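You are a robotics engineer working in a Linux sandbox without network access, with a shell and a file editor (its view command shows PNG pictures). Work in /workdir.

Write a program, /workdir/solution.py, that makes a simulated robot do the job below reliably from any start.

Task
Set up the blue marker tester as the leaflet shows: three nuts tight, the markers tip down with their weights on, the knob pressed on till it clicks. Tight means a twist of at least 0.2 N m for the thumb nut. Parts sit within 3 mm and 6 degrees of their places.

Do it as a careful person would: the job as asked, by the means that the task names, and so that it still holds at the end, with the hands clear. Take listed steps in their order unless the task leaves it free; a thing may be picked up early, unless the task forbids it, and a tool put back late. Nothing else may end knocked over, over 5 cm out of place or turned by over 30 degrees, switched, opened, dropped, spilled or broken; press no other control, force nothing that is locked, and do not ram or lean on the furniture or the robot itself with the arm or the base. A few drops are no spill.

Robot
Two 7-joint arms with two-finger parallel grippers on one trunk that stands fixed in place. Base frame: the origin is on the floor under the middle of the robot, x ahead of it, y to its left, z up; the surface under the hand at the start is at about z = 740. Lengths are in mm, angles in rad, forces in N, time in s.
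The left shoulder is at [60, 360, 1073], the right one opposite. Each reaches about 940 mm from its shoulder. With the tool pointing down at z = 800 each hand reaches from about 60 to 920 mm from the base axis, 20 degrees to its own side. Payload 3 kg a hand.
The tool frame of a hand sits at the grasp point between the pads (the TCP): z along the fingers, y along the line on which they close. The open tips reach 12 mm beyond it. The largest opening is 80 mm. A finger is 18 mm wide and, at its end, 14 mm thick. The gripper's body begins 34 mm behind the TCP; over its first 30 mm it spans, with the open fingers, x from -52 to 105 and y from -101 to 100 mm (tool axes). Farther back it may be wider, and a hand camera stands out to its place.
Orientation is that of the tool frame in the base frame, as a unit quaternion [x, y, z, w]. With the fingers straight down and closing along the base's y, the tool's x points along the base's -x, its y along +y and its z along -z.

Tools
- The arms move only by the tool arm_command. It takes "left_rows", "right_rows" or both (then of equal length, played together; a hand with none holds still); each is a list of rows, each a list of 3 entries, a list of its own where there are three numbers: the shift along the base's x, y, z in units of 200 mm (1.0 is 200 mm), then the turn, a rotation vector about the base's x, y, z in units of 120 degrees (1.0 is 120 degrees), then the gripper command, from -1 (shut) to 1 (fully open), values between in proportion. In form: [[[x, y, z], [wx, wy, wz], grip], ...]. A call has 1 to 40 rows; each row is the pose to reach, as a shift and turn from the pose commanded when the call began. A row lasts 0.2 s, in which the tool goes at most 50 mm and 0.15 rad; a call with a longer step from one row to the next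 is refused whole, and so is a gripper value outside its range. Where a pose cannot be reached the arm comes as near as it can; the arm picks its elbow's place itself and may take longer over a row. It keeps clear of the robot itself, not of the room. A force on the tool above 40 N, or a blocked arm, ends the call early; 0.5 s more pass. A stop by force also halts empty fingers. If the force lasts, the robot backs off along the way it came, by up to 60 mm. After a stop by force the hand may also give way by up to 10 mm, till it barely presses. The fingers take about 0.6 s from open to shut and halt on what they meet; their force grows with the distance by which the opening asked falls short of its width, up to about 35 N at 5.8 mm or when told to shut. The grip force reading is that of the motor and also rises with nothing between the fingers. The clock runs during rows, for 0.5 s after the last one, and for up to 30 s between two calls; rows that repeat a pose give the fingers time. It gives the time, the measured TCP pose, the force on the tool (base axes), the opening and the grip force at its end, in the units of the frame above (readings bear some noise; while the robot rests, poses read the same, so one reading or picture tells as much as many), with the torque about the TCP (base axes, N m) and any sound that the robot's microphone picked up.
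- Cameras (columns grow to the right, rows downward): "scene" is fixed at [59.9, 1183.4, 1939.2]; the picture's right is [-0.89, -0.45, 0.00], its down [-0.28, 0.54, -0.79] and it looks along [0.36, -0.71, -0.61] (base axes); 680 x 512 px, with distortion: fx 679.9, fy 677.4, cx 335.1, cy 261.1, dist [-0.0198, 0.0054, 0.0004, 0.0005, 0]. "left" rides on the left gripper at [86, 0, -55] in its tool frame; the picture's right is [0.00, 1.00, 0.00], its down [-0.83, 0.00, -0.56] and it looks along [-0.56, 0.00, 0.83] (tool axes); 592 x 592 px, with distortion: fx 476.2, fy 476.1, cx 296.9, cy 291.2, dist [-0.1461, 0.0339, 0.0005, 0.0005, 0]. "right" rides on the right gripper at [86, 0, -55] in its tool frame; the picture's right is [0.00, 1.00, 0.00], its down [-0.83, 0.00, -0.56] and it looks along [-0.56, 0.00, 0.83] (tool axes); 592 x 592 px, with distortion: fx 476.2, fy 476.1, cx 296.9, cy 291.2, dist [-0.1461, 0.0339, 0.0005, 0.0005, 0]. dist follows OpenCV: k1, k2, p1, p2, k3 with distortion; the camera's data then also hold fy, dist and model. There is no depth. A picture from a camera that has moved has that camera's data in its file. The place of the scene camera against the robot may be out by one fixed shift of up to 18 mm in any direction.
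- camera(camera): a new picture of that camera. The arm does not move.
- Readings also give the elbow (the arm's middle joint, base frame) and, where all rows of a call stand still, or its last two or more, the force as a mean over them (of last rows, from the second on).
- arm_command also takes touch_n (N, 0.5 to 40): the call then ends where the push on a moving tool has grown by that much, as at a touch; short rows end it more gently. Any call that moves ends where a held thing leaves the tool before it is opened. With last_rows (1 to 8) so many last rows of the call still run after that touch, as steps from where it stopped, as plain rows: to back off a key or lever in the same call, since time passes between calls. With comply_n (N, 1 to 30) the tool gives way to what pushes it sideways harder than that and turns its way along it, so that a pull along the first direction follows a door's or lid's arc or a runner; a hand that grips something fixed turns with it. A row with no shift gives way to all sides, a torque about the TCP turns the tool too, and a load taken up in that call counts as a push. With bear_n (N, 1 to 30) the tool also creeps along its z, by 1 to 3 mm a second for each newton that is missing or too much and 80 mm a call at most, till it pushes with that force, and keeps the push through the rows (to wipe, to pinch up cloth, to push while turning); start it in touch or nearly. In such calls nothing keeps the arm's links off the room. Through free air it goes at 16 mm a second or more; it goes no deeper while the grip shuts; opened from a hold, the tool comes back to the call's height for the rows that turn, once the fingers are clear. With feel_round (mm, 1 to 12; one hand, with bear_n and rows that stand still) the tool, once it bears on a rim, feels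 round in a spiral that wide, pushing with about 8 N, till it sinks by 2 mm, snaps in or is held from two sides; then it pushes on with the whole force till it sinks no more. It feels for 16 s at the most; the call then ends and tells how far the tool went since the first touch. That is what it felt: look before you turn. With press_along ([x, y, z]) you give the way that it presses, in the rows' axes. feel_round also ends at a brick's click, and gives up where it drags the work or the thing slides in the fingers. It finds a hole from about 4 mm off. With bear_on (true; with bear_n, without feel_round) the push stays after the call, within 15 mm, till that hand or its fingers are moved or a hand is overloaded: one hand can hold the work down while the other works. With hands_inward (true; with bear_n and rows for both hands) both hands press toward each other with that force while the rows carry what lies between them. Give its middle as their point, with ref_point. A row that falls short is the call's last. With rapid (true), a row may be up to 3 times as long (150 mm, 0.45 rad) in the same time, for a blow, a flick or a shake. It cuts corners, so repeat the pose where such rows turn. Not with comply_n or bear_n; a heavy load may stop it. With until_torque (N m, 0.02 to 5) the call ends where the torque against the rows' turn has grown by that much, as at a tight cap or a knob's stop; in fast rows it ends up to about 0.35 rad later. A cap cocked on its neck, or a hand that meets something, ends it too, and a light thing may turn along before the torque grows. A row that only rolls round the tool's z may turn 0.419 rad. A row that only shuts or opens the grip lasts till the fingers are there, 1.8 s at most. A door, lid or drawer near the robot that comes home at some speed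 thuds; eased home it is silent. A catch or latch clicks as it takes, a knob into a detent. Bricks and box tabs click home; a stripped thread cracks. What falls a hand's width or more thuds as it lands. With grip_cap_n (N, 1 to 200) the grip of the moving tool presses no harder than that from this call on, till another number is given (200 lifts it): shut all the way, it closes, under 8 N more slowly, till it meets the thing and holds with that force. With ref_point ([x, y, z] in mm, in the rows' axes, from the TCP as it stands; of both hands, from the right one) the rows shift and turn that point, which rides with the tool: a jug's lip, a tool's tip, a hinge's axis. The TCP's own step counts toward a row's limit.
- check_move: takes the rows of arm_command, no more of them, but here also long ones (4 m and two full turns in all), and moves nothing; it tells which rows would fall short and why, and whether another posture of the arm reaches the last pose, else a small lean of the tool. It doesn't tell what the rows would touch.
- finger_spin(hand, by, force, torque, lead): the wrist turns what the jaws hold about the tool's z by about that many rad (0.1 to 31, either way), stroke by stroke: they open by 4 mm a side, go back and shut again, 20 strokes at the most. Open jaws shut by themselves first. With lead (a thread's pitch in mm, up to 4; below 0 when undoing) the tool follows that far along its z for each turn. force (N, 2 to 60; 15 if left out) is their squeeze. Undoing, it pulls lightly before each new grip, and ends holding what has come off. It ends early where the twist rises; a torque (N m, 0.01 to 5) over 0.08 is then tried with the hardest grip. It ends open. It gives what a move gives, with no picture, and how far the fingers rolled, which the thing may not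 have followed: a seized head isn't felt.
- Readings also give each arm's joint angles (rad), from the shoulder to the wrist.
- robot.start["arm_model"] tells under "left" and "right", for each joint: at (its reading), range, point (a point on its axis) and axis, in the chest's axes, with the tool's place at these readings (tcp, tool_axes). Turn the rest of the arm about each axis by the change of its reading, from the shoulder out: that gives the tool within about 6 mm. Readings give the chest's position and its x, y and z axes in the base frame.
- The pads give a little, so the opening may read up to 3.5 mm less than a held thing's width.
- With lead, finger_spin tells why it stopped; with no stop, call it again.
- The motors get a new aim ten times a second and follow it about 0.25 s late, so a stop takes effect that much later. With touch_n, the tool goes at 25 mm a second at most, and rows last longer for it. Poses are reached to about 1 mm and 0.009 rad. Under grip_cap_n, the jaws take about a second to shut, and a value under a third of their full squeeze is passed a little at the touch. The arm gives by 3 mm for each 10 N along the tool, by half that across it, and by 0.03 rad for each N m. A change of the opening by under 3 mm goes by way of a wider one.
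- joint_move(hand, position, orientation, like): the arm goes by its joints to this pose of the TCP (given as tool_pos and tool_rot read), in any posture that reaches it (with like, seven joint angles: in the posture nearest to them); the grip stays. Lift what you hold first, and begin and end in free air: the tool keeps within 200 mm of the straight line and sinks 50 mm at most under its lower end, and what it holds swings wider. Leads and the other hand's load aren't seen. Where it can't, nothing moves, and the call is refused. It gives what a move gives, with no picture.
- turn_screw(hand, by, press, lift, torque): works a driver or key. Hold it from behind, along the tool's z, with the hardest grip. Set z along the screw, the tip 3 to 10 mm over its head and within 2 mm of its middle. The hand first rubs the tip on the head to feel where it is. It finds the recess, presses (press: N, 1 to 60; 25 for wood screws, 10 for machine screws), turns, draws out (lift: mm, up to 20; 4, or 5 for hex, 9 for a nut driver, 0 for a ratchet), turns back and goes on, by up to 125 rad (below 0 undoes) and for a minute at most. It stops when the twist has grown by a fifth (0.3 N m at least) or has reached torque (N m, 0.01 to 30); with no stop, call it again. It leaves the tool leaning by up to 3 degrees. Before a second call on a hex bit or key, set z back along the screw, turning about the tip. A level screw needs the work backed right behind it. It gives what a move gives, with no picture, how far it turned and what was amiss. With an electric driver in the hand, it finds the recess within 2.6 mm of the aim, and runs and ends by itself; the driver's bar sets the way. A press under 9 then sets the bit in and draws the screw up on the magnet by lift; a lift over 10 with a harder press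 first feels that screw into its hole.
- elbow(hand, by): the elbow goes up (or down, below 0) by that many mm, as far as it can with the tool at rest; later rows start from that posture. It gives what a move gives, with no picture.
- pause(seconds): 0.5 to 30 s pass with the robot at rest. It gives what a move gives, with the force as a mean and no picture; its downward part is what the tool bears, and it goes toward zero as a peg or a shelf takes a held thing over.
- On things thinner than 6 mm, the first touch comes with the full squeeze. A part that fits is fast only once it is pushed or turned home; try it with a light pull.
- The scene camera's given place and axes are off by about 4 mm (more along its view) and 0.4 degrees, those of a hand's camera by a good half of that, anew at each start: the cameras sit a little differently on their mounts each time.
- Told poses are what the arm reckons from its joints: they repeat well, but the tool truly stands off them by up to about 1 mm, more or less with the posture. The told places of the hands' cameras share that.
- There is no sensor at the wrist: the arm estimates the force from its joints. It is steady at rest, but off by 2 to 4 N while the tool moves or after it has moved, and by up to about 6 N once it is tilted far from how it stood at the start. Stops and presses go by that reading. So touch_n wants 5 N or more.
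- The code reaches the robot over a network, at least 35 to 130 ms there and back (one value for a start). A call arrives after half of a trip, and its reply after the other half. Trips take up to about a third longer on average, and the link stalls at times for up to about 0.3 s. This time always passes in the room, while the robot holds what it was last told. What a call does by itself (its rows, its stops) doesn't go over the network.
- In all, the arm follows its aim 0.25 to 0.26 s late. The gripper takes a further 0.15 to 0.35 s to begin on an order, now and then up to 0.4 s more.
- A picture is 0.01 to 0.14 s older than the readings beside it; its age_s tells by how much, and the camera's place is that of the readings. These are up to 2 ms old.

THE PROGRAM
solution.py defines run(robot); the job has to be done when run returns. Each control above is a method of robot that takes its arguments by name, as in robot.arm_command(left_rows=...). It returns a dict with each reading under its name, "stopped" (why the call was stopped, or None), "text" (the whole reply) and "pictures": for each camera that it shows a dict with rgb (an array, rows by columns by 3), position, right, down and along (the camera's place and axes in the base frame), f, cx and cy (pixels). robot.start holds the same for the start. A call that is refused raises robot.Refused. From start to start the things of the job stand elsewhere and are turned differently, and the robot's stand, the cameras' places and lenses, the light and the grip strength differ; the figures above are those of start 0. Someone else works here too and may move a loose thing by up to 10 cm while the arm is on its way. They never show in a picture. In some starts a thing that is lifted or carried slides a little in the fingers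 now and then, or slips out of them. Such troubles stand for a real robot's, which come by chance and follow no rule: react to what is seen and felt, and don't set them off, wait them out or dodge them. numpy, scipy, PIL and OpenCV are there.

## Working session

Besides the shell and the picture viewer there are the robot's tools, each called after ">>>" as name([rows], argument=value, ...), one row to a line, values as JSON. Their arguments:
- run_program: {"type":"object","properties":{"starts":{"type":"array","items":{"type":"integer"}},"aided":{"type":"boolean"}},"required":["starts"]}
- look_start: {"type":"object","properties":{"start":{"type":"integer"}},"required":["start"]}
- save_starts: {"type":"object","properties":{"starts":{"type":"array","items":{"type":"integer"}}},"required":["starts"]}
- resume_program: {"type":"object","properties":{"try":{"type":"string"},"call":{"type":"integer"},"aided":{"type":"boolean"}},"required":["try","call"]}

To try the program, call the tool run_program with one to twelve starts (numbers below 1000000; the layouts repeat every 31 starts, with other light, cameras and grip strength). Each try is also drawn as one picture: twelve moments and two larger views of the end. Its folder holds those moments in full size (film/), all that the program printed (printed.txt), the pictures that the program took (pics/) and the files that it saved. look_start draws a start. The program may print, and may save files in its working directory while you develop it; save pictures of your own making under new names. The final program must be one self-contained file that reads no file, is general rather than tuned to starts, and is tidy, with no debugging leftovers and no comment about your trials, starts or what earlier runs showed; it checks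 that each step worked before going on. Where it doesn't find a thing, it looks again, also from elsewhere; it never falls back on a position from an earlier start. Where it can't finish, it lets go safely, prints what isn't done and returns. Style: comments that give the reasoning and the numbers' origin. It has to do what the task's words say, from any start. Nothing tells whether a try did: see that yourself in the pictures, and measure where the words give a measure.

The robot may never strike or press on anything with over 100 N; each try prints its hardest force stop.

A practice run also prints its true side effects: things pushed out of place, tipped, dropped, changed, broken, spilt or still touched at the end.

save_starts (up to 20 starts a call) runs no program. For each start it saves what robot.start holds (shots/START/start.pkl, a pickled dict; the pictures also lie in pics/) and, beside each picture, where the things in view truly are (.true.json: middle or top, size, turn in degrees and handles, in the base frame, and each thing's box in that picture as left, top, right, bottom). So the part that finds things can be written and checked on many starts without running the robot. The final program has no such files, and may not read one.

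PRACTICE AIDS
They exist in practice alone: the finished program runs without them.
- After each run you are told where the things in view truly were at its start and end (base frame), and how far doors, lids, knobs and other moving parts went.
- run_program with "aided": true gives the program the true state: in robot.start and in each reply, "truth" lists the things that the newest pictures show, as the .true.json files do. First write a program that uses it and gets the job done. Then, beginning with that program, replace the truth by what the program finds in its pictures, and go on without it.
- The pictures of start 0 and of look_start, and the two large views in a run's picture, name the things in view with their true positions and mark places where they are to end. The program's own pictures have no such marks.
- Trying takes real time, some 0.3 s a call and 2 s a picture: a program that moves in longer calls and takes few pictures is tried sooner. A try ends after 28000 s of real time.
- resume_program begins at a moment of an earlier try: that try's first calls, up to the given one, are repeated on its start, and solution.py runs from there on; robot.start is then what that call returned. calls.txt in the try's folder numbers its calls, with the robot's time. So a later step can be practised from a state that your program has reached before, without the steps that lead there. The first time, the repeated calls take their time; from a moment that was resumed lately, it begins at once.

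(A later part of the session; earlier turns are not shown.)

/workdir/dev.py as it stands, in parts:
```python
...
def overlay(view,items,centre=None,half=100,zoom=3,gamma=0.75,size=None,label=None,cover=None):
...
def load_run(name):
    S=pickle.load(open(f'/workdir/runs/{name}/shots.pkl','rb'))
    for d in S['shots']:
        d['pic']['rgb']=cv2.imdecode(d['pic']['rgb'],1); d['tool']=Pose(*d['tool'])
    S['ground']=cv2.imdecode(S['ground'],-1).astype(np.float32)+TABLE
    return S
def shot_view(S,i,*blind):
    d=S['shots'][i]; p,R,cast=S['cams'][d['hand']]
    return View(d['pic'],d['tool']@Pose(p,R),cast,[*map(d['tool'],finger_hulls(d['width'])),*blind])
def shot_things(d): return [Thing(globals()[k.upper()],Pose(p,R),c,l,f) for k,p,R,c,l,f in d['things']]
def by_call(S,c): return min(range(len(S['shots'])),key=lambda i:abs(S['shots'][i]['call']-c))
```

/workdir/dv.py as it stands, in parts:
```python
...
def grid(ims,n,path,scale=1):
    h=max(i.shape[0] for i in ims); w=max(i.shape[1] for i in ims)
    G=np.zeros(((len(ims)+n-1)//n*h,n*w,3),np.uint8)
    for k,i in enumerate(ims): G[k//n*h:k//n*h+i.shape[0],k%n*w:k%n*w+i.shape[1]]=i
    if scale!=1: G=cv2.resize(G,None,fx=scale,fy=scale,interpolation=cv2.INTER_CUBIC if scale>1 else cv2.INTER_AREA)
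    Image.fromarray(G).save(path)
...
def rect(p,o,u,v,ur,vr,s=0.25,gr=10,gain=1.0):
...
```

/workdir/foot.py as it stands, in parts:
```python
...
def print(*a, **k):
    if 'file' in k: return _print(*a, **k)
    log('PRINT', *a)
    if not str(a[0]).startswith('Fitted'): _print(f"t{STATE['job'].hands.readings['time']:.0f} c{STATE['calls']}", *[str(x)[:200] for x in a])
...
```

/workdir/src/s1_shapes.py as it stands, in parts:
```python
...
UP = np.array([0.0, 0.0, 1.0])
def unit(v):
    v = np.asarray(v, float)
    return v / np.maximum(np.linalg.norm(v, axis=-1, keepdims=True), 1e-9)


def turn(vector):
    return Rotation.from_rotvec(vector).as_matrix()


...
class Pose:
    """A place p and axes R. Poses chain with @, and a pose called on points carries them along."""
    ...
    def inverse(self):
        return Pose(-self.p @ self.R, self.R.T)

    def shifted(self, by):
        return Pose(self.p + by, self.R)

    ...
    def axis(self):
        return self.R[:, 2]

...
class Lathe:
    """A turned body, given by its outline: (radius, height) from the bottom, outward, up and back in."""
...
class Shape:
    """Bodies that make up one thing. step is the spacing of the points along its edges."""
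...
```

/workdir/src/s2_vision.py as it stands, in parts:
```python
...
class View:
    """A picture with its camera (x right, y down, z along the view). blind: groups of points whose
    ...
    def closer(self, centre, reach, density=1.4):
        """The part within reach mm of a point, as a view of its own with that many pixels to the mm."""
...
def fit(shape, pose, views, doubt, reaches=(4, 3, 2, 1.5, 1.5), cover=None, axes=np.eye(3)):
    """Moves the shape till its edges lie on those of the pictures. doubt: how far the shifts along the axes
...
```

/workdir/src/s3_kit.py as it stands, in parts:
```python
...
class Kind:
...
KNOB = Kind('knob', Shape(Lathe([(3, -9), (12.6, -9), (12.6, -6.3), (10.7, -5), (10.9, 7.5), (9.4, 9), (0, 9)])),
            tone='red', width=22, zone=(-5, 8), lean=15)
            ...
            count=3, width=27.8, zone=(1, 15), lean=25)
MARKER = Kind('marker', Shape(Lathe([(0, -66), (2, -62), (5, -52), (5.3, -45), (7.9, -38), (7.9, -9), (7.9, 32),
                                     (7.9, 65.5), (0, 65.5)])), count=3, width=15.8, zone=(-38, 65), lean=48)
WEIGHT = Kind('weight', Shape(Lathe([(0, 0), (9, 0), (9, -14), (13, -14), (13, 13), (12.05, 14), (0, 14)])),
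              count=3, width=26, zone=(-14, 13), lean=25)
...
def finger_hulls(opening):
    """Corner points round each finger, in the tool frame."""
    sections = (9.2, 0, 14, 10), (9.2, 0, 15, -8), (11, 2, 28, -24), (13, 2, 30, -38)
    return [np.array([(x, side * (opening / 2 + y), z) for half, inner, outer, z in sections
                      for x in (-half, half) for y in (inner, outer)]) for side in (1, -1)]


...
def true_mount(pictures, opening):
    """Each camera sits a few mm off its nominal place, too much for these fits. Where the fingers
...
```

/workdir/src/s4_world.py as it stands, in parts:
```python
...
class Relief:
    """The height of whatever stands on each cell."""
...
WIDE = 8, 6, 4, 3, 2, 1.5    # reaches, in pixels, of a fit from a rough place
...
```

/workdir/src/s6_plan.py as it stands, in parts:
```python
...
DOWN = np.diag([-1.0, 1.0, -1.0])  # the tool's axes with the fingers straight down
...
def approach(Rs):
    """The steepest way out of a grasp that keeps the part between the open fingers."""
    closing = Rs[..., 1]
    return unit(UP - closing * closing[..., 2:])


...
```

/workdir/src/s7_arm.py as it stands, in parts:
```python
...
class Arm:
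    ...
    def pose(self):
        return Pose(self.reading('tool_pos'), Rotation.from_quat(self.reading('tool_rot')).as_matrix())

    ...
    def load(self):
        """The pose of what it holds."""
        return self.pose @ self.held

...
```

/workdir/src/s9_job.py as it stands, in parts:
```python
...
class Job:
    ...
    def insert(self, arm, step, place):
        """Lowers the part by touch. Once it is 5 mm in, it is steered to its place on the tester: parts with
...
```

>>> run_program(starts=[2,33,64,40,77,105], aided=true)

```text
start 2: the program ran to its end; ended at 23 s after 18 calls; force stops 0; side effects: tester marker red is still touched; picture: runs/024_start2/film.png
truly, at the start (base frame, mm): thrust ring middle [597.0, -195.0, 745.0], turned -85.0 degrees; test disc middle [724.0, -423.0, 750.0], turned 173.0 degrees; pillar middle [734.0, 15.0, 785.0], turned -91.0 degrees; pillar middle [734.0, -31.0, 785.0], turned -91.0 degrees; bridge bar middle [458.0, -334.0, 745.0], turned 113.0 degrees; guide bush middle [609.0, -12.0, 765.0], turned -49.0 degrees; test marker middle [784.0, -33.0, 820.0], turned -91.0 degrees; load weight middle [426.0, -129.0, 754.0], turned -37.0 degrees; guide bush middle [439.0, -327.0, 765.0], turned 134.0 degrees; test marker middle [783.0, -79.0, 820.0], turned -91.0 degrees; load weight middle [512.0, -12.0, 754.0], turned -163.0 degrees; guide bush middle [617.0, 112.0, 755.0], turned 50.0 degrees; test marker middle [783.0, 14.0, 820.0], turned -91.0 degrees; load weight middle [546.0, -376.0, 754.0], turned -8.0 degrees; thumb nut middle [560.0, -304.0, 747.0], turned -150.0 degrees; thumb nut middle [494.0, -194.0, 747.0], turned 170.0 degrees
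truly, at the end (base frame, mm): thrust ring middle [597.0, -195.0, 745.0], turned -85.0 degrees; test disc middle [724.0, -423.0, 750.0], turned 173.0 degrees; pillar middle [734.0, 15.0, 785.0], turned -91.0 degrees; pillar middle [734.0, -31.0, 785.0], turned -91.0 degrees; bridge bar middle [458.0, -334.0, 745.0], turned 113.0 degrees; guide bush middle [609.0, -12.0, 765.0], turned -49.0 degrees; test marker middle [784.0, -33.0, 820.0], turned -91.0 degrees; load weight middle [426.0, -129.0, 754.0], turned -37.0 degrees; guide bush middle [439.0, -327.0, 765.0], turned 134.0 degrees; test marker middle [783.0, -79.0, 820.0], turned -91.0 degrees; load weight middle [512.0, -12.0, 754.0], turned -163.0 degrees; guide bush middle [617.0, 112.0, 755.0], turned 50.0 degrees; test marker middle [600.0, 60.0, 1054.0], turned -91.0 degrees; load weight middle [546.0, -376.0, 754.0], turned -8.0 degrees; thumb nut middle [560.0, -304.0, 747.0], turned -150.0 degrees; thumb nut middle [494.0, -194.0, 747.0], turned 170.0 degrees
force 17.6
[782.8  14.3 875.9] 15.1 22.9

start 33: the program ran to its end; ended at 24 s after 18 calls; force stops 0; side effects: tester marker red is still touched; picture: runs/024_start33/film.png
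truly, at the start (base frame, mm): thrust ring middle [597.0, -195.0, 745.0], turned -85.0 degrees; test disc middle [724.0, -423.0, 750.0], turned 173.0 degrees; pillar middle [734.0, 15.0, 785.0], turned -91.0 degrees; pillar middle [734.0, -31.0, 785.0], turned -91.0 degrees; bridge bar middle [458.0, -334.0, 745.0], turned 113.0 degrees; guide bush middle [609.0, -12.0, 765.0], turned -49.0 degrees; test marker middle [784.0, -33.0, 820.0], turned -91.0 degrees; load weight middle [426.0, -129.0, 754.0], turned -37.0 degrees; guide bush middle [439.0, -327.0, 765.0], turned 134.0 degrees; test marker middle [783.0, -79.0, 820.0], turned -91.0 degrees; load weight middle [512.0, -12.0, 754.0], turned -163.0 degrees; guide bush middle [617.0, 112.0, 755.0], turned 50.0 degrees; test marker middle [783.0, 14.0, 820.0], turned -91.0 degrees; load weight middle [546.0, -376.0, 754.0], turned -8.0 degrees; thumb nut middle [560.0, -304.0, 747.0], turned -150.0 degrees; thumb nut middle [494.0, -194.0, 747.0], turned 170.0 degrees
truly, at the end (base frame, mm): thrust ring middle [597.0, -195.0, 745.0], turned -85.0 degrees; test disc middle [724.0, -423.0, 750.0], turned 173.0 degrees; pillar middle [734.0, 15.0, 785.0], turned -91.0 degrees; pillar middle [734.0, -31.0, 785.0], turned -91.0 degrees; bridge bar middle [458.0, -334.0, 745.0], turned 113.0 degrees; guide bush middle [609.0, -12.0, 765.0], turned -49.0 degrees; test marker middle [784.0, -33.0, 820.0], turned -91.0 degrees; load weight middle [426.0, -129.0, 754.0], turned -37.0 degrees; guide bush middle [439.0, -327.0, 765.0], turned 134.0 degrees; test marker middle [783.0, -79.0, 820.0], turned -91.0 degrees; load weight middle [512.0, -12.0, 754.0], turned -163.0 degrees; guide bush middle [617.0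, 112.0, 755.0], turned 50.0 degrees; test marker middle [601.0, 61.0, 1053.0], turned -91.0 degrees; load weight middle [546.0, -376.0, 754.0], turned -8.0 degrees; thumb nut middle [560.0, -304.0, 747.0], turned -150.0 degrees; thumb nut middle [494.0, -194.0, 747.0], turned 170.0 degrees
force 30.8
[783.6  13.7 876.8] 14.7 43.5

start 64: the program ran to its end; ended at 25 s after 18 calls; force stops 0; side effects: tester marker red is still touched; picture: runs/024_start64/film.png
truly, at the start (base frame, mm): thrust ring middle [597.0, -195.0, 745.0], turned -85.0 degrees; test disc middle [724.0, -423.0, 750.0], turned 173.0 degrees; pillar middle [734.0, 15.0, 785.0], turned -91.0 degrees; pillar middle [734.0, -31.0, 785.0], turned -91.0 degrees; bridge bar middle [458.0, -334.0, 745.0], turned 113.0 degrees; guide bush middle [609.0, -12.0, 765.0], turned -49.0 degrees; test marker middle [784.0, -33.0, 820.0], turned -91.0 degrees; load weight middle [426.0, -129.0, 754.0], turned -37.0 degrees; guide bush middle [439.0, -327.0, 765.0], turned 134.0 degrees; test marker middle [783.0, -79.0, 820.0], turned -91.0 degrees; load weight middle [512.0, -12.0, 754.0], turned -163.0 degrees; guide bush middle [617.0, 112.0, 755.0], turned 50.0 degrees; test marker middle [783.0, 14.0, 820.0], turned -91.0 degrees; load weight middle [546.0, -376.0, 754.0], turned -8.0 degrees; thumb nut middle [560.0, -304.0, 747.0], turned -150.0 degrees; thumb nut middle [494.0, -194.0, 747.0], turned 170.0 degrees
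truly, at the end (base frame, mm): test disc middle [724.0, -423.0, 750.0], turned 173.0 degrees; pillar middle [734.0, 15.0, 785.0], turned -91.0 degrees; pillar middle [734.0, -31.0, 785.0], turned -91.0 degrees; bridge bar middle [458.0, -334.0, 745.0], turned 113.0 degrees; guide bush middle [609.0, -12.0, 765.0], turned -49.0 degrees; test marker middle [784.0, -30.0, 820.0], turned -91.0 degrees; load weight middle [426.0, -129.0, 754.0], turned -37.0 degrees; guide bush middle [439.0, -327.0, 765.0], turned 134.0 degrees; test marker middle [783.0, -76.0, 820.0], turned -91.0 degrees; load weight middle [512.0, -12.0, 754.0], turned -163.0 degrees; guide bush middle [617.0, 112.0, 755.0], turned 50.0 degrees; test marker middle [600.0, 60.0, 1053.0], turned -91.0 degrees; thumb nut middle [494.0, -194.0, 747.0], turned 170.0 degrees; thumb nut middle [543.0, -174.0, 747.0], turned -33.0 degrees; speed knob middle [504.0, -567.0, 749.0], turned 105.0 degrees; parts board middle [684.0, -30.0, 769.0], turned -91.0 degrees
force 21.4
[783.5  14.1 876. ] 14.8 43.5

start 40: the program ran to its end; ended at 3 s after 2 calls; force stops 0; side effects: none; picture: runs/024_start40/film.png
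truly, at the start (base frame, mm): thrust ring middle [564.0, -71.0, 755.0], turned 37.0 degrees; test disc middle [724.0, -336.0, 750.0], turned -180.0 degrees; pillar middle [720.0, 166.0, 785.0], turned -90.0 degrees; pillar middle [720.0, 120.0, 785.0], turned -90.0 degrees; bridge bar middle [560.0, -90.0, 745.0], turned -90.0 degrees; guide bush middle [492.0, 49.0, 755.0], turned -28.0 degrees; test marker middle [770.0, 119.0, 820.0], turned -90.0 degrees; load weight middle [758.0, 251.0, 754.0], turned -170.0 degrees; guide bush middle [536.0, -286.0, 753.0], turned 142.0 degrees; test marker middle [770.0, 73.0, 820.0], turned -90.0 degrees; load weight middle [858.0, 173.0, 754.0], turned 76.0 degrees; guide bush middle [444.0, -106.0, 755.0], turned 95.0 degrees; test marker middle [768.0, 166.0, 820.0], turned -90.0 degrees; load weight middle [603.0, 6.0, 754.0], turned -114.0 degrees; thumb nut middle [450.0, -16.0, 747.0], turned 42.0 degrees; thumb nut middle [443.0, 147.0, 747.0], turned 47.0 degrees
truly, at the end (base frame, mm): thrust ring middle [564.0, -71.0, 755.0], turned 37.0 degrees; test disc middle [724.0, -336.0, 750.0], turned -180.0 degrees; pillar middle [720.0, 166.0, 785.0], turned -90.0 degrees; pillar middle [720.0, 120.0, 785.0], turned -90.0 degrees; bridge bar middle [560.0, -90.0, 745.0], turned -90.0 degrees; guide bush middle [492.0, 49.0, 755.0], turned -28.0 degrees; test marker middle [770.0, 119.0, 820.0], turned -90.0 degrees; load weight middle [758.0, 251.0, 754.0], turned -170.0 degrees; guide bush middle [536.0, -286.0, 753.0], turned 142.0 degrees; test marker middle [770.0, 73.0, 820.0], turned -90.0 degrees; load weight middle [858.0, 173.0, 754.0], turned 76.0 degrees; guide bush middle [444.0, -106.0, 755.0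], turned 95.0 degrees; test marker middle [768.0, 166.0, 820.0], turned -90.0 degrees; load weight middle [603.0, 6.0, 754.0], turned -114.0 degrees; thumb nut middle [450.0, -16.0, 747.0], turned 42.0 degrees; thumb nut middle [443.0, 147.0, 747.0], turned 47.0 degrees
force 16.4

start 77: the program ran to its end; ended at 3 s after 2 calls; force stops 0; side effects: none; picture: runs/024_start77/film.png
truly, at the start (base frame, mm): thrust ring middle [800.0, 71.0, 748.0], turned -168.0 degrees; test disc middle [494.0, -210.0, 750.0], turned 22.0 degrees; pillar middle [733.0, 256.0, 785.0], turned -92.0 degrees; pillar middle [731.0, 210.0, 785.0], turned -92.0 degrees; bridge bar middle [501.0, -68.0, 745.0], turned 176.0 degrees; guide bush middle [591.0, 355.0, 755.0], turned -141.0 degrees; test marker middle [781.0, 207.0, 820.0], turned -92.0 degrees; load weight middle [514.0, 130.0, 754.0], turned -28.0 degrees; guide bush middle [603.0, -81.0, 765.0], turned -88.0 degrees; test marker middle [780.0, 161.0, 820.0], turned -92.0 degrees; load weight middle [457.0, 160.0, 754.0], turned -89.0 degrees; guide bush middle [707.0, 163.0, 765.0], turned -161.0 degrees; test marker middle [781.0, 255.0, 820.0], turned -92.0 degrees; load weight middle [651.0, 342.0, 754.0], turned -98.0 degrees; thumb nut middle [501.0, 272.0, 747.0], turned -137.0 degrees; thumb nut middle [542.0, 2.0, 747.0], turned 154.0 degrees
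truly, at the end (base frame, mm): thrust ring middle [800.0, 71.0, 748.0], turned -168.0 degrees; test disc middle [494.0, -210.0, 750.0], turned 22.0 degrees; pillar middle [733.0, 256.0, 785.0], turned -92.0 degrees; pillar middle [731.0, 210.0, 785.0], turned -92.0 degrees; bridge bar middle [501.0, -68.0, 745.0], turned 176.0 degrees; guide bush middle [591.0, 355.0, 755.0], turned -141.0 degrees; test marker middle [781.0, 207.0, 820.0], turned -92.0 degrees; load weight middle [514.0, 130.0, 754.0], turned -28.0 degrees; guide bush middle [603.0, -81.0, 765.0], turned -88.0 degrees; test marker middle [780.0, 161.0, 820.0], turned -92.0 degrees; load weight middle [457.0, 160.0, 754.0], turned -89.0 degrees; guide bush middle [707.0, 163.0, 765.0], turned -161.0 degrees; test marker middle [781.0, 255.0, 820.0], turned -92.0 degrees; load weight middle [651.0, 342.0, 754.0], turned -98.0 degrees; thumb nut middle [501.0, 272.0, 747.0], turned -137.0 degrees; thumb nut middle [542.0, 2.0, 747.0], turned 154.0 degrees
force 16.6

start 105: the program ran to its end; ended at 3 s after 2 calls; force stops 0; side effects: none; picture: runs/024_start105/film.png
truly, at the start (base frame, mm): thrust ring middle [612.0, 44.0, 745.0], turned 76.0 degrees; test disc middle [704.0, -259.0, 750.0], turned 75.0 degrees; pillar middle [770.0, 216.0, 785.0], turned -90.0 degrees; pillar middle [770.0, 170.0, 785.0], turned -90.0 degrees; bridge bar middle [557.0, -79.0, 745.0], turned 36.0 degrees; guide bush middle [825.0, 284.0, 755.0], turned 173.0 degrees; test marker middle [820.0, 168.0, 820.0], turned -90.0 degrees; load weight middle [562.0, 12.0, 754.0], turned 98.0 degrees; guide bush middle [629.0, -111.0, 755.0], turned -151.0 degrees; test marker middle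 [820.0, 122.0, 820.0], turned -90.0 degrees; load weight middle [519.0, 104.0, 754.0], turned 170.0 degrees; guide bush middle [665.0, 270.0, 753.0], turned 0.0 degrees; test marker middle [818.0, 216.0, 820.0], turned -90.0 degrees; load weight middle [845.0, 75.0, 754.0], turned -41.0 degrees; thumb nut middle [477.0, 204.0, 747.0], turned 71.0 degrees; thumb nut middle [702.0, 114.0, 757.0], turned -5.0 degrees
truly, at the end (base frame, mm): thrust ring middle [612.0, 44.0, 745.0], turned 76.0 degrees; test disc middle [704.0, -259.0, 750.0], turned 75.0 degrees; pillar middle [770.0, 216.0, 785.0], turned -90.0 degrees; pillar middle [770.0, 170.0, 785.0], turned -90.0 degrees; bridge bar middle [557.0, -79.0, 745.0], turned 36.0 degrees; guide bush middle [825.0, 284.0, 755.0], turned 173.0 degrees; test marker middle [820.0, 168.0, 820.0], turned -90.0 degrees; load weight middle [562.0, 12.0, 754.0], turned 98.0 degrees; guide bush middle [629.0, -111.0, 755.0], turned -151.0 degrees; test marker middle [820.0, 122.0, 820.0], turned -90.0 degrees; load weight middle [519.0, 104.0, 754.0], turned 170.0 degrees; guide bush middle [665.0, 270.0, 753.0], turned 0.0 degrees; test marker middle [818.0, 216.0, 820.0], turned -90.0 degrees; load weight middle [845.0, 75.0, 754.0], turned -41.0 degrees; thumb nut middle [477.0, 204.0, 747.0], turned 71.0 degrees; thumb nut middle [702.0, 114.0, 757.0], turned -5.0 degrees
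force 17.4
```

```bash
cd /workdir && cat > /tmp/m2.py <<'EOF'
import sys; sys.path.insert(0,'/workdir')
from dev import *
ims=[]
for n in (2,33,64):
    S=pickle.load(open(f'runs/024_start{n}/m.pkl','rb'))
    mount=true_mount([S[0]['pic']],S[0]['width'])[0]
    for d in S[3:]:
        if d['tag'] not in('side-110','side-55'): continue
        cam=Pose(*d['tool'])@mount; p={**d['pic'],'position':cam.p,'right':cam.R[:,0],'down':cam.R[:,1],'along':cam.R[:,2]}
        o=d['other'][0]-[0,0,56]
        lo,hi=(-70,-25) if d['tag']=='side-110' else (-45,50)
        im=rect(p,o,[1,0,0],[0,0,1],(-12,12),(lo,hi),s=(hi-lo)/900,gr=5,gain=1.3)
        ims.append(im); print(n,d['tag'],[(t['centre'],t['tilt']) for t in d['truth'] if 'marker' in t['name'] and t['centre'][2]>900],o)
Image.fromarray(np.hstack([i[:900] for i in ims[:4]])).save('v/a.png')
EOF
OMP_NUM_THREADS=1 python /tmp/m2.py
```

```text
2 side-110 [([601.0, 61.0, 994.0], 0)] [600.3  60.7 993.8]
2 side-55 [([601.0, 60.0, 994.0], 0)] [600.3  60.4 993.8]
33 side-110 [([601.0, 61.0, 993.0], 0)] [600.4  60.1 993.7]
33 side-55 [([601.0, 60.0, 993.0], 0)] [600.4  59.8 993.7]
64 side-110 [([600.0, 61.0, 993.0], 0)] [599.9  60.6 993. ]
64 side-55 [([600.0, 60.0, 993.0], 0)] [599.9  60.1 993.1]
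```

View /workdir/v/a.png

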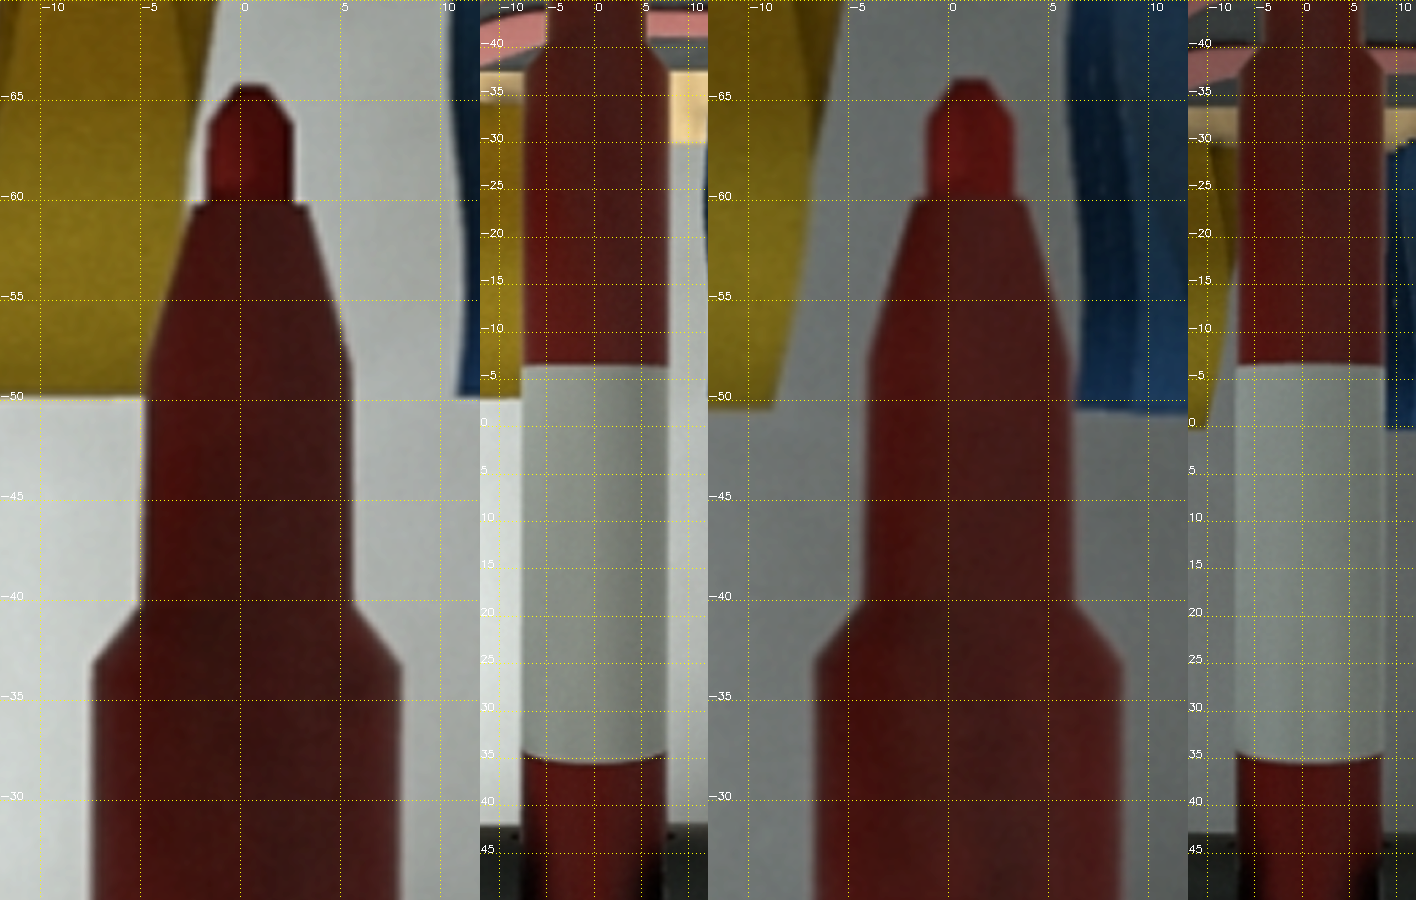

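```bash
cd /workdir && cat > /tmp/m3.py <<'EOF'
import sys; sys.path.insert(0,'/workdir')
from dev import *
ims=[]
for n in (2,33):
    S=pickle.load(open(f'runs/024_start{n}/m.pkl','rb'))
    mount=true_mount([S[0]['pic']],S[0]['width'])[0]
    d=S[3]; cam=Pose(*d['tool'])@mount; p={**d['pic'],'position':cam.p,'right':cam.R[:,0],'down':cam.R[:,1],'along':cam.R[:,2]}
    mount=true_mount([S[1]['pic']],S[1]['width'])[0]
    d=S[2]; v=View(d['pic'],Pose(*d['tool'])@mount)
    P=Pose(Pose(*d['tool'])([0,0,56]))
    ims.append(overlay(v,[],P([0,0,56]),half=170,size=440))
S=load_run('021_start2')
for c in (545,560,547,562):
    i=by_call(S,c); d=S['shots'][i]; v=shot_view(S,i)
    t=min((t for t in d['truth'] if 'marker' in t['name']),key=lambda t:np.linalg.norm(np.array(t['centre'])-d['tool'].p)); P=Pose(np.array(t['centre'])+[0,0.8,0])
    best=[]
    for rt in (6.8,7.1,7.4,7.7):
        for ht in (64,65,66):
            sh=Shape(Lathe([(0,-66),(0.8,-66),(2.2,-64),(2.2,-60),(2.85,-60),(5.1,-52),(5.3,-40),(7.8,-37),(7.9,-6.3),(7.9,34),(rt,ht),(0,ht)]))
            things=[o for o in shot_things(d) if np.linalg.norm(o.pose.p-P.p)>5 or o.kind is not MARKER]
            q,s=fit(sh,P,[v.closer(P.p,90,2.2)],[2,2,0,2,2,0],(12,*WIDE),Relief(S['ground'],things))
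            best.append((round(s,2),rt,ht,sh,q))
    best.sort(key=lambda b:-b[0]); print([b[:3] for b in best[:5]],best[0][4].p-P.p,best[0][4].tilt)
    ims.append(overlay(v,[best[0][3:]],P([0,0,55]),half=70,size=440,label=str(c)))
grid(ims,3,'v/a.png')
EOF
OMP_NUM_THREADS=1 python /tmp/m3.py
```

```text
[(np.float64(0.69), 7.7, 64), (np.float64(0.67), 7.7, 65), (np.float64(0.66), 7.4, 65), (np.float64(0.62), 6.8, 65), (np.float64(0.61), 7.4, 66)] [ 0.13 -0.26  0.  ] 0.11934166286123918
[(np.float64(0.7), 7.7, 64), (np.float64(0.66), 7.4, 65), (np.float64(0.65), 7.4, 64), (np.float64(0.65), 7.7, 65), (np.float64(0.63), 7.1, 65)] [-0.32 -0.25 -0.  ] 0.8768662868937475
[(np.float64(0.64), 7.1, 65), (np.float64(0.64), 7.7, 64), (np.float64(0.63), 7.1, 66), (np.float64(0.63), 7.4, 66), (np.float64(0.62), 7.4, 64)] [ 0.52 -0.67 -0.  ] 0.9097670249805689
[(np.float64(0.76), 7.7, 64), (np.float64(0.74), 7.7, 65), (np.float64(0.72), 6.8, 65), (np.float64(0.72), 7.4, 65), (np.float64(0.71), 7.4, 64)] [-0.   -0.35  0.  ] 0.298702326356216
```

View /workdir/v/a.png

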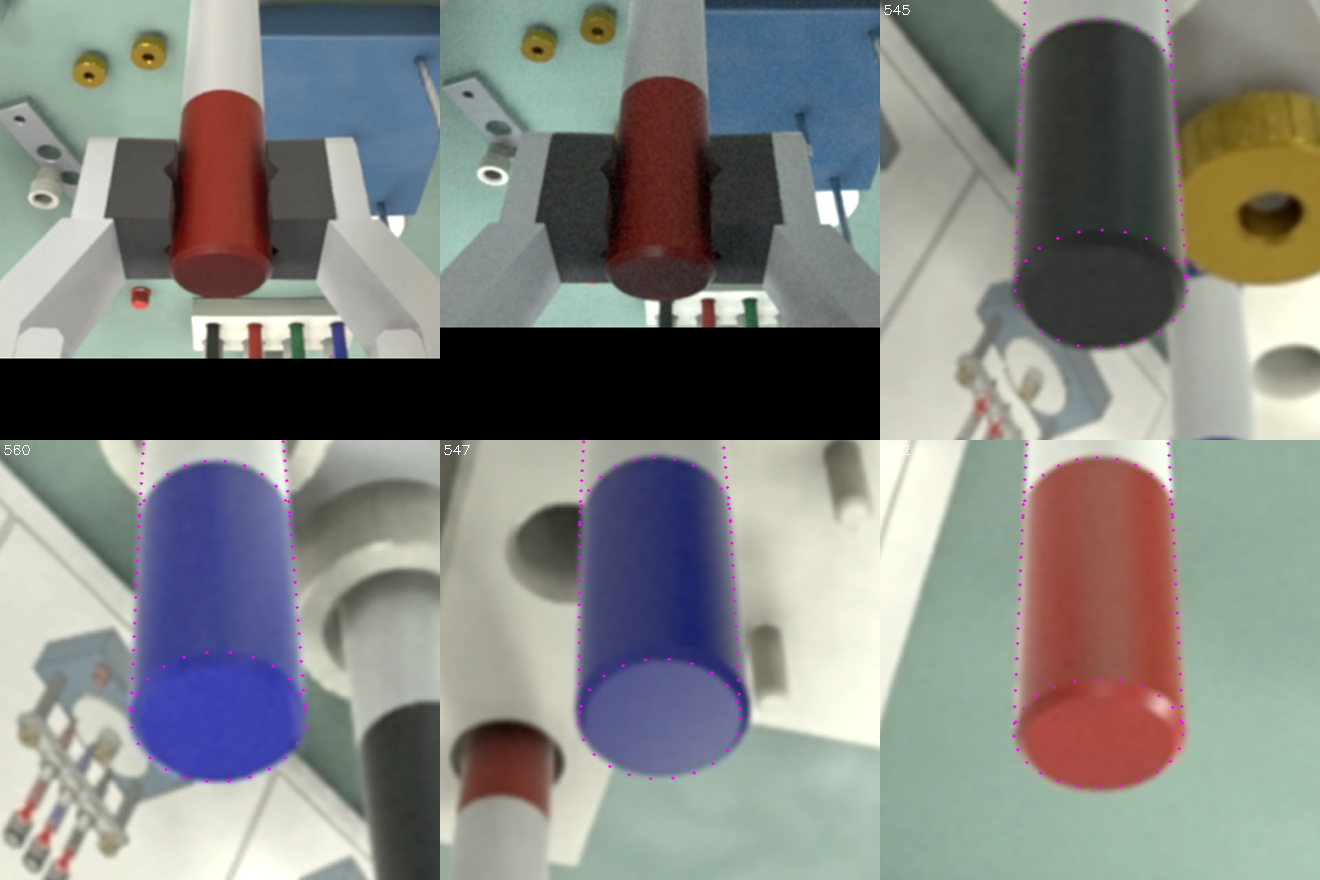

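```bash
cd /workdir && python - <<'EOF'
s=open('src/s3_kit.py').read()
a=s.index("MARKER = Kind("); b=s.index("WEIGHT = Kind(")
s=s[:a]+'''MARKER = Kind('marker', Shape(Lathe([(0, -66), (0.8, -66), (2.2, -64), (2.2, -60), (2.9, -60), (5.1, -52), (5.3, -40), (7.8, -37),
                                     (7.9, -6.3), (7.9, 34), (7.7, 64), (6.7, 66), (0, 66)])),
              count=3, width=15.8, zone=(-37, 64), lean=48)
'''+s[b:]
open('src/s3_kit.py','w').write(s)
EOF
cat > /tmp/m4.py <<'EOF'
import sys; sys.path.insert(0,'/workdir')
from dev import *
def inhand(v,tool,held,kind,show=True):
    across=tool.R[:,1]; axes=np.array([unit(np.cross(across,UP)),across,approach(tool.R)]).T
    load=tool@held
    views=[v.closer(load.p,kind.size+20,2.5)]
    starts=[tool@Pose(R=turn([0,np.radians(a),0]))@held for a in (0,-9,9)]
    fits=[fit(kind.shape,s.shifted(-slide*UP),views,[0.5,0.15,2,0.4,3,0.4],WIDE,axes=axes) for slide in (0,5,10) for s in starts]
    return fits
S=load_run('021_start2')
for i,d in enumerate(S['shots']):
    if not d['held']: continue
    t=shot_things(d)[d['held'][0]]; kind=t.kind; held=Pose(*d['held'][1:]); tool=d['tool']
    fits=inhand(shot_view(S,i),tool,held,kind)
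    tr=[x for x in d['truth'] if np.linalg.norm(np.array(x['centre'])-(tool@held).p)<8]
    best=max(range(9),key=lambda k:fits[k][1])
    f=lambda k:f"{(tool.inverse()@fits[k][0]).p-held.p} ax {100*fits[k][0].axis[:2]} s{fits[k][1]:.2f}"
    print(d['call'],kind.name,'first',f(0),'| best',best,f(best) if best else '',[(x['tilt']) for x in tr])
for n in (2,33,64):
    S=pickle.load(open(f'runs/024_start{n}/m.pkl','rb'))
    mount=true_mount([S[1]['pic']],S[1]['width'])[0]
    d=S[2]; tool=Pose(*d['tool']); v=View(d['pic'],tool@mount,blind=map(tool,finger_hulls(d['width'])))
    fits=inhand(v,tool,Pose([0,0,56],DOWN),MARKER); print(n,[f"{q.p} {q([0,0,-66])} {s:.2f}" for q,s in fits[:1]],[t['centre'] for t in d['truth'] if t['centre'][2]>900])
EOF
OMP_NUM_THREADS=1 python /tmp/m4.py
```

```text
29 knob first [ 0.03  0.   -0.4 ] ax [-1.66 -1.91] s0.27 | best 2 [ 0.65 -0.01 -1.46] ax [ 8.38 11.31] s0.36 []
31 knob first [-0.08 -0.   -0.05] ax [-0.61 -0.22] s0.32 | best 1 [-0.68 -0.02 -0.43] ax [ -9.85 -12.39] s0.40 []
33 knob first [-0.02 -0.01  0.01] ax [0.56 0.18] s0.37 | best 2 [ 0.39 -0.    0.55] ax [ 8.62 10.81] s0.38 []
74 ring first [-0.15  0.01 -0.09] ax [1.4  1.55] s0.77 | best 0  [0]
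89 disc first [-0.06  0.01 -0.32] ax [-0.27 -0.56] s0.65 | best 0  [0]
104 nut first [-0.06  0.02 -0.05] ax [0.99 1.62] s0.83 | best 0  [0]
205 pillar first [-0.04  0.03 -0.68] ax [ 0.28 -0.88] s0.81 | best 0  [0]
220 pillar first [-0.02 -0.08 -0.  ] ax [-0.28 -1.08] s0.77 | best 0  [1]
248 bar first [-0.43 -0.01  0.15] ax [ 0.4  -0.36] s0.56 | best 1 [-1.37 -0.02  0.57] ax [ 0.42 -0.27] s0.62 [0]
263 nut first [-0.12  0.01 -0.12] ax [0.75 1.97] s0.83 | best 0  []
347 nut first [-0.11  0.01 -0.39] ax [1.69 1.55] s0.83 | best 0  [0]
490 bush first [-0.06  0.   -0.61] ax [0.09 0.55] s0.55 | best 0  [1]
505 bush first [-0.04  0.01  0.1 ] ax [-0.22  0.4 ] s0.59 | best 0  [0]
520 bush first [-0.08  0.   -0.41] ax [0.21 0.86] s0.55 | best 0  [1]
524 bush first [-0.05  0.    0.08] ax [-0.29 -0.42] s0.56 | best 0  [1]
539 marker first [0.16 0.11 0.77] ax [ 0.86 -0.27] s0.61 | best 0  [1]
554 marker first [ 0.08 -0.01  0.97] ax [0.64 1.3 ] s0.60 | best 3 [-0.2  -0.    1.39] ax [0.91 1.65] s0.63 [0]
569 marker first [0.13 0.06 0.73] ax [2.6  4.13] s0.67 | best 3 [-0.08  0.09  1.09] ax [2.85 4.46] s0.68 [2]
571 marker first [0.29 0.02 1.56] ax [-0.76 -1.18] s0.73 | best 0  [1]
586 weight first [-0.05  0.01 -0.22] ax [0.58 0.51] s0.76 | best 0  [0]
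601 weight first [ 0.08  0.01 -0.54] ax [-0.2   0.33] s0.77 | best 0  [1]
616 weight first [ 0.05  0.03 -0.47] ax [-0.29  0.24] s0.71 | best 0  [0]
620 weight first [ 0.09  0.01 -0.05] ax [ 0.27 -0.16] s0.68 | best 0  [0]
2 ['[600.16  60.66 994.08] [600.33  59.91 928.09] 0.51'] [[600.0, 61.0, 994.0]]
33 ['[600.58  60.21 993.14] [600.57  59.92 927.14] 0.60'] [[601.0, 61.0, 993.0]]
64 ['[599.75  60.12 992.81] [599.62  60.49 926.81] 0.60'] [[600.0, 60.0, 993.0]]
```

```bash
cd /workdir && cat > /tmp/m5.py <<'EOF'
import sys; sys.path.insert(0,'/workdir')
from dev import *
S=load_run('021_start2'); ims=[]
for i,d in enumerate(S['shots']):
    if not 20<d['call']<45: continue
    v=shot_view(S,i); T=shot_things(d); t=[t for t in T if t.kind is KNOB][0]
    P=d['tool']@Pose(*d['held'][1:]) if d['held'] else t.pose
    if d['held']: P=Pose(P.p) if d['call']==29 else P
    dist=np.linalg.norm(P.p-v.eye)
    ims.append(overlay(v,[(KNOB.shape,P)],P.p,half=int(9500/dist),size=440,label=str(d['call'])))
grid(ims,3,'v/a.png')
EOF
OMP_NUM_THREADS=1 python /tmp/m5.py; grep -n "c2[0-9]\|c3[0-9]" runs/021_start2/log.txt | cut -c1-220 | sed -n 1,40p
```

```text
53:      . 63.5 c20 r n40  p[499.1, -563.7, 834.0] F[0.5, 0.4, 1.6] T[-0.09, -0.05, 0.0] w36.0 e1356  
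54:      . 64.4 c21 r n2  p[498.7, -563.7, 814.1] F[0.8, -0.7, 0.4] T[0.04, 0.02, 0.03] w36.0 e1347  
55:[  64.4 c22] picture: #12 (0.0s)
56:[  64.4 c22] examine: knob was [ 502.8 -567.1  749. ] T0.0 seen [ 503.9 -566.5  749. ] T0.0 (0.2s)
57:      . 66.2 c23 r n5  p[504.3, -566.4, 781.4] F[1.0, -1.0, 1.1] T[0.06, 0.08, -0.04] w36.0 e1327  
58:      . 69.1 c24 r n12  p[504.5, -566.4, 781.8] F[-0.1, -0.6, 0.9] T[-0.1, 0.1, -0.13] w36.0 e1328  
59:      . 71.3 c25 r n8 {'touch_n': 8} p[503.7, -566.8, 754.1] F[1.6, 0.1, 2.1] T[-0.01, 0.05, 0.08] w36.0 e1311  
60:      . 72.6 c26 r n1  p[503.7, -566.7, 754.0] F[1.6, -0.1, 2.6] T[-0.04, 0.07, 0.07] w22.3 e1311  
61:      . 74.0 c27 r n4  p[503.6, -567.2, 772.5] F[1.3, -0.8, 1.4] T[-0.1, 0.22, 0.0] w22.3 e1322  
62:      . 79.5 c28 r n25  p[641.8, -321.0, 821.4] F[0.9, -0.6, 1.4] T[-0.09, 0.05, 0.08] w22.3 e1302  
63:[  79.5 c28]    before: held [-0.  0.  5.] [ 641.8 -321.   816.4] T0.3
64:[  79.5 c29] picture: #13 (0.0s)
65:[  79.5 c29] look_past_load: held [ 0.6 -0.   3.5] load [ 641.4 -321.5  817.9] T8.1 (0.1s)
66:[  79.5 c29] drift: [-1.2  0.9 -0.1] yaw 0.03 (0.0s)
67:[  79.5 c29] sight: goal [ 641.9 -321.4  788.9] mouth [ 641.9 -321.4  789.9] (0.1s)
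68:      . 80.9 c30 r n3  p[642.0, -322.1, 820.4] F[-0.1, 0.2, 1.2] T[-0.27, 0.03, -0.05] w22.3 e1302  
69:[  80.9 c30]    before: held [ 0.6 -0.   3.5] [ 641.9 -322.2  816.8] T0.3
70:[  80.9 c31] picture: #14 (0.0s)
71:[  80.9 c31] look_past_load: held [-0.1 -0.   3.1] load [ 642.3 -321.7  817.3] T9.1 (0.1s)
72:[  80.9 c31] drift: [-1.  -0.3 -0.2] yaw -0.01 (0.1s)
73:[  80.9 c31] sight: goal [ 641.6 -321.8  788.8] mouth [ 641.6 -321.8  789.8] (0.1s)
74:      . 82.3 c32 r n3  p[641.3, -321.6, 820.4] F[1.2, 0.5, 0.0] T[-0.09, 0.02, 0.07] w22.3 e1301  
75:[  82.3 c32]    before: held [-0.1 -0.   3.1] [ 641.3 -321.6  817.3] T0.2
76:[  82.3 c33] picture: #15 (0.0s)
77:[  82.3 c33] look_past_load: held [-0.1 -0.   3.1] load [ 641.3 -321.6  817.3] T0.3 (0.1s)
78:[  82.3 c33] drift: [-1.2  0.7 -0.1] yaw 0.05 (0.1s)
79:[  82.3 c33] sight: goal [ 642.  -321.7  788.9] mouth [ 642.  -321.7  789.9] (0.1s)
80:      . 83.7 c34 r n3  p[642.1, -321.4, 805.7] F[1.3, -0.5, 2.0] T[-0.03, 0.12, -0.07] w22.3 e1293  
81:      . 85.2 c35 r n5 {'touch_n': 14} p[641.4, -322.2, 793.0] F[1.6, 0.5, 0.9] T[-0.01, 0.04, 0.03] w22.3 e1287 stopped in row 5 (right hand): the force on the tool changed by as much as was asked; the commanded pose 
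82:[  85.2 c35] short: False [-0.5 -0.5  1. ] (0.0s)
83:[  85.2 c35] short: False [-0.5 -0.5  1. ] (0.0s)
84:      . 86.6 c36 r n1  p[641.4, -322.4, 793.9] F[1.0, -0.2, 1.9] T[0.05, 0.0, 0.05] w33.3 e1288  
85:      . 88.0 c37 r n4  p[641.5, -322.5, 814.0] F[-0.4, -0.3, 0.4] T[-0.02, -0.01, -0.04] w33.3 e1299  
86:      . 90.0 c38 r n7  p[639.1, -324.4, 853.9] F[0.1, 0.7, 1.2] T[-0.22, -0.11, -0.12] w33.3 e1320  
87:[  90.0 c39] picture: #16 (0.0s)
88:[  90.0 c39] refit: knob [ 642.4 -321.1  788.9] T0.4 score 0.60 (0.0s)
89:[  90.0 c39] examine: knob was [ 641.9 -321.6  789. ] T0.0 seen [ 642.4 -321.1  788.9] T0.4 (0.1s)
90:[  90.0 c39] PRINT Fitted the knob.
91:[  90.0 c39] STEP the thrust ring
92:[  90.0 c39] TAKE ring [ 597.1 -194.5  745. ] T0.0 right price 2.6 pitch 0 at [0.  0.  8.8] open 42 pick [ 597.1 -194.5  753.8] lean 0 yaw 360 place [ 700.  -239.7  793.8] lean 0 yaw 52
```

View /workdir/v/a.png

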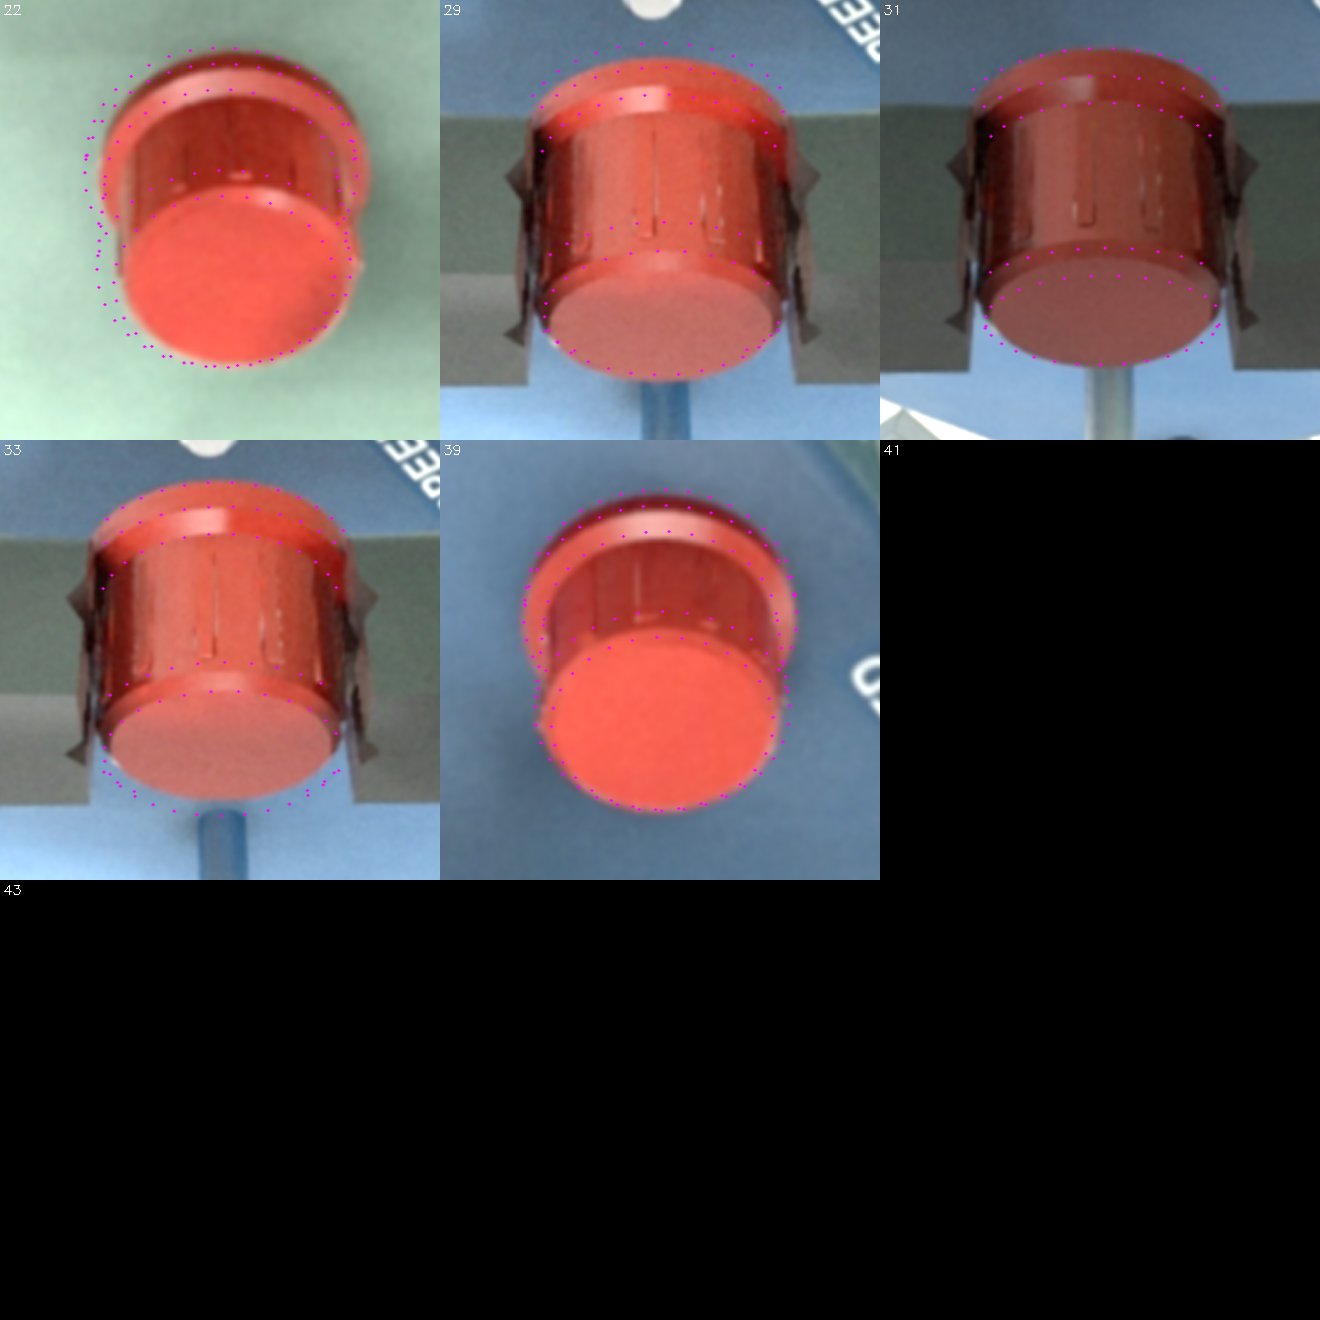

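```bash
cd /workdir && cat > /tmp/m6.py <<'EOF'
import sys; sys.path.insert(0,'/workdir')
from dev import *
S=load_run('021_start2'); data=[]
for c,P in ((22,Pose([503.9,-566.5,749])),(29,None),(33,None),(39,Pose([642.4,-321.1,789]))):
    i=by_call(S,c); d=S['shots'][i]; v=shot_view(S,i)
    if P is None:
        P=d['tool']@Pose([0,0,5],DOWN)
    data.append((v,v.closer(P.p,30,4),P))
def shape(x): return Shape(Lathe([(3,-9),(x[0],-9),(x[0],x[1]),(x[2],x[3]),(x[4],x[5]),(x[6],9),(0,9)]),step=1.0)
def score(x):
    r=[fit(shape(x),P,[c],[1,1,0.2,0,0,0],(5,3,2,2)) for v,c,P in data]; return np.mean([s for _,s in r]),r
x=np.array([12.5,-6.3,10.6,-5,10.2,7.5,9.2]); best=score(x)[0]
for st in (0.4,0.4,0.2,0.2,0.1):
    for k in range(7):
        for sg in (1,-1):
            while True:
                y=x.copy(); y[k]+=sg*st; s=score(y)[0]
                if s>best+1e-3: best,x=s,y
                else: break
print(x,best,[(q.p-P.p,round(s,2)) for (q,s),(_,_,P) in zip(score(x)[1],data)])
grid([overlay(v,[(shape(x),q)],q.p,half=int(9500/np.linalg.norm(P.p-v.eye)),size=400) for (q,s),(v,_,P) in zip(score(x)[1],data)],4,'v/a.png')
EOF
OMP_NUM_THREADS=1 python /tmp/m6.py
```

```text
[12.4 -5.9 10.3 -5.  10.6  7.1  8.9] 0.5741749323801075 [(array([-0.12,  0.21,  0.02]), np.float64(0.6)), (array([0.97, 1.19, 0.1 ]), np.float64(0.57)), (array([0.96, 1.18, 0.1 ]), np.float64(0.58)), (array([-0.3 , -0.28,  0.03]), np.float64(0.54))]
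```

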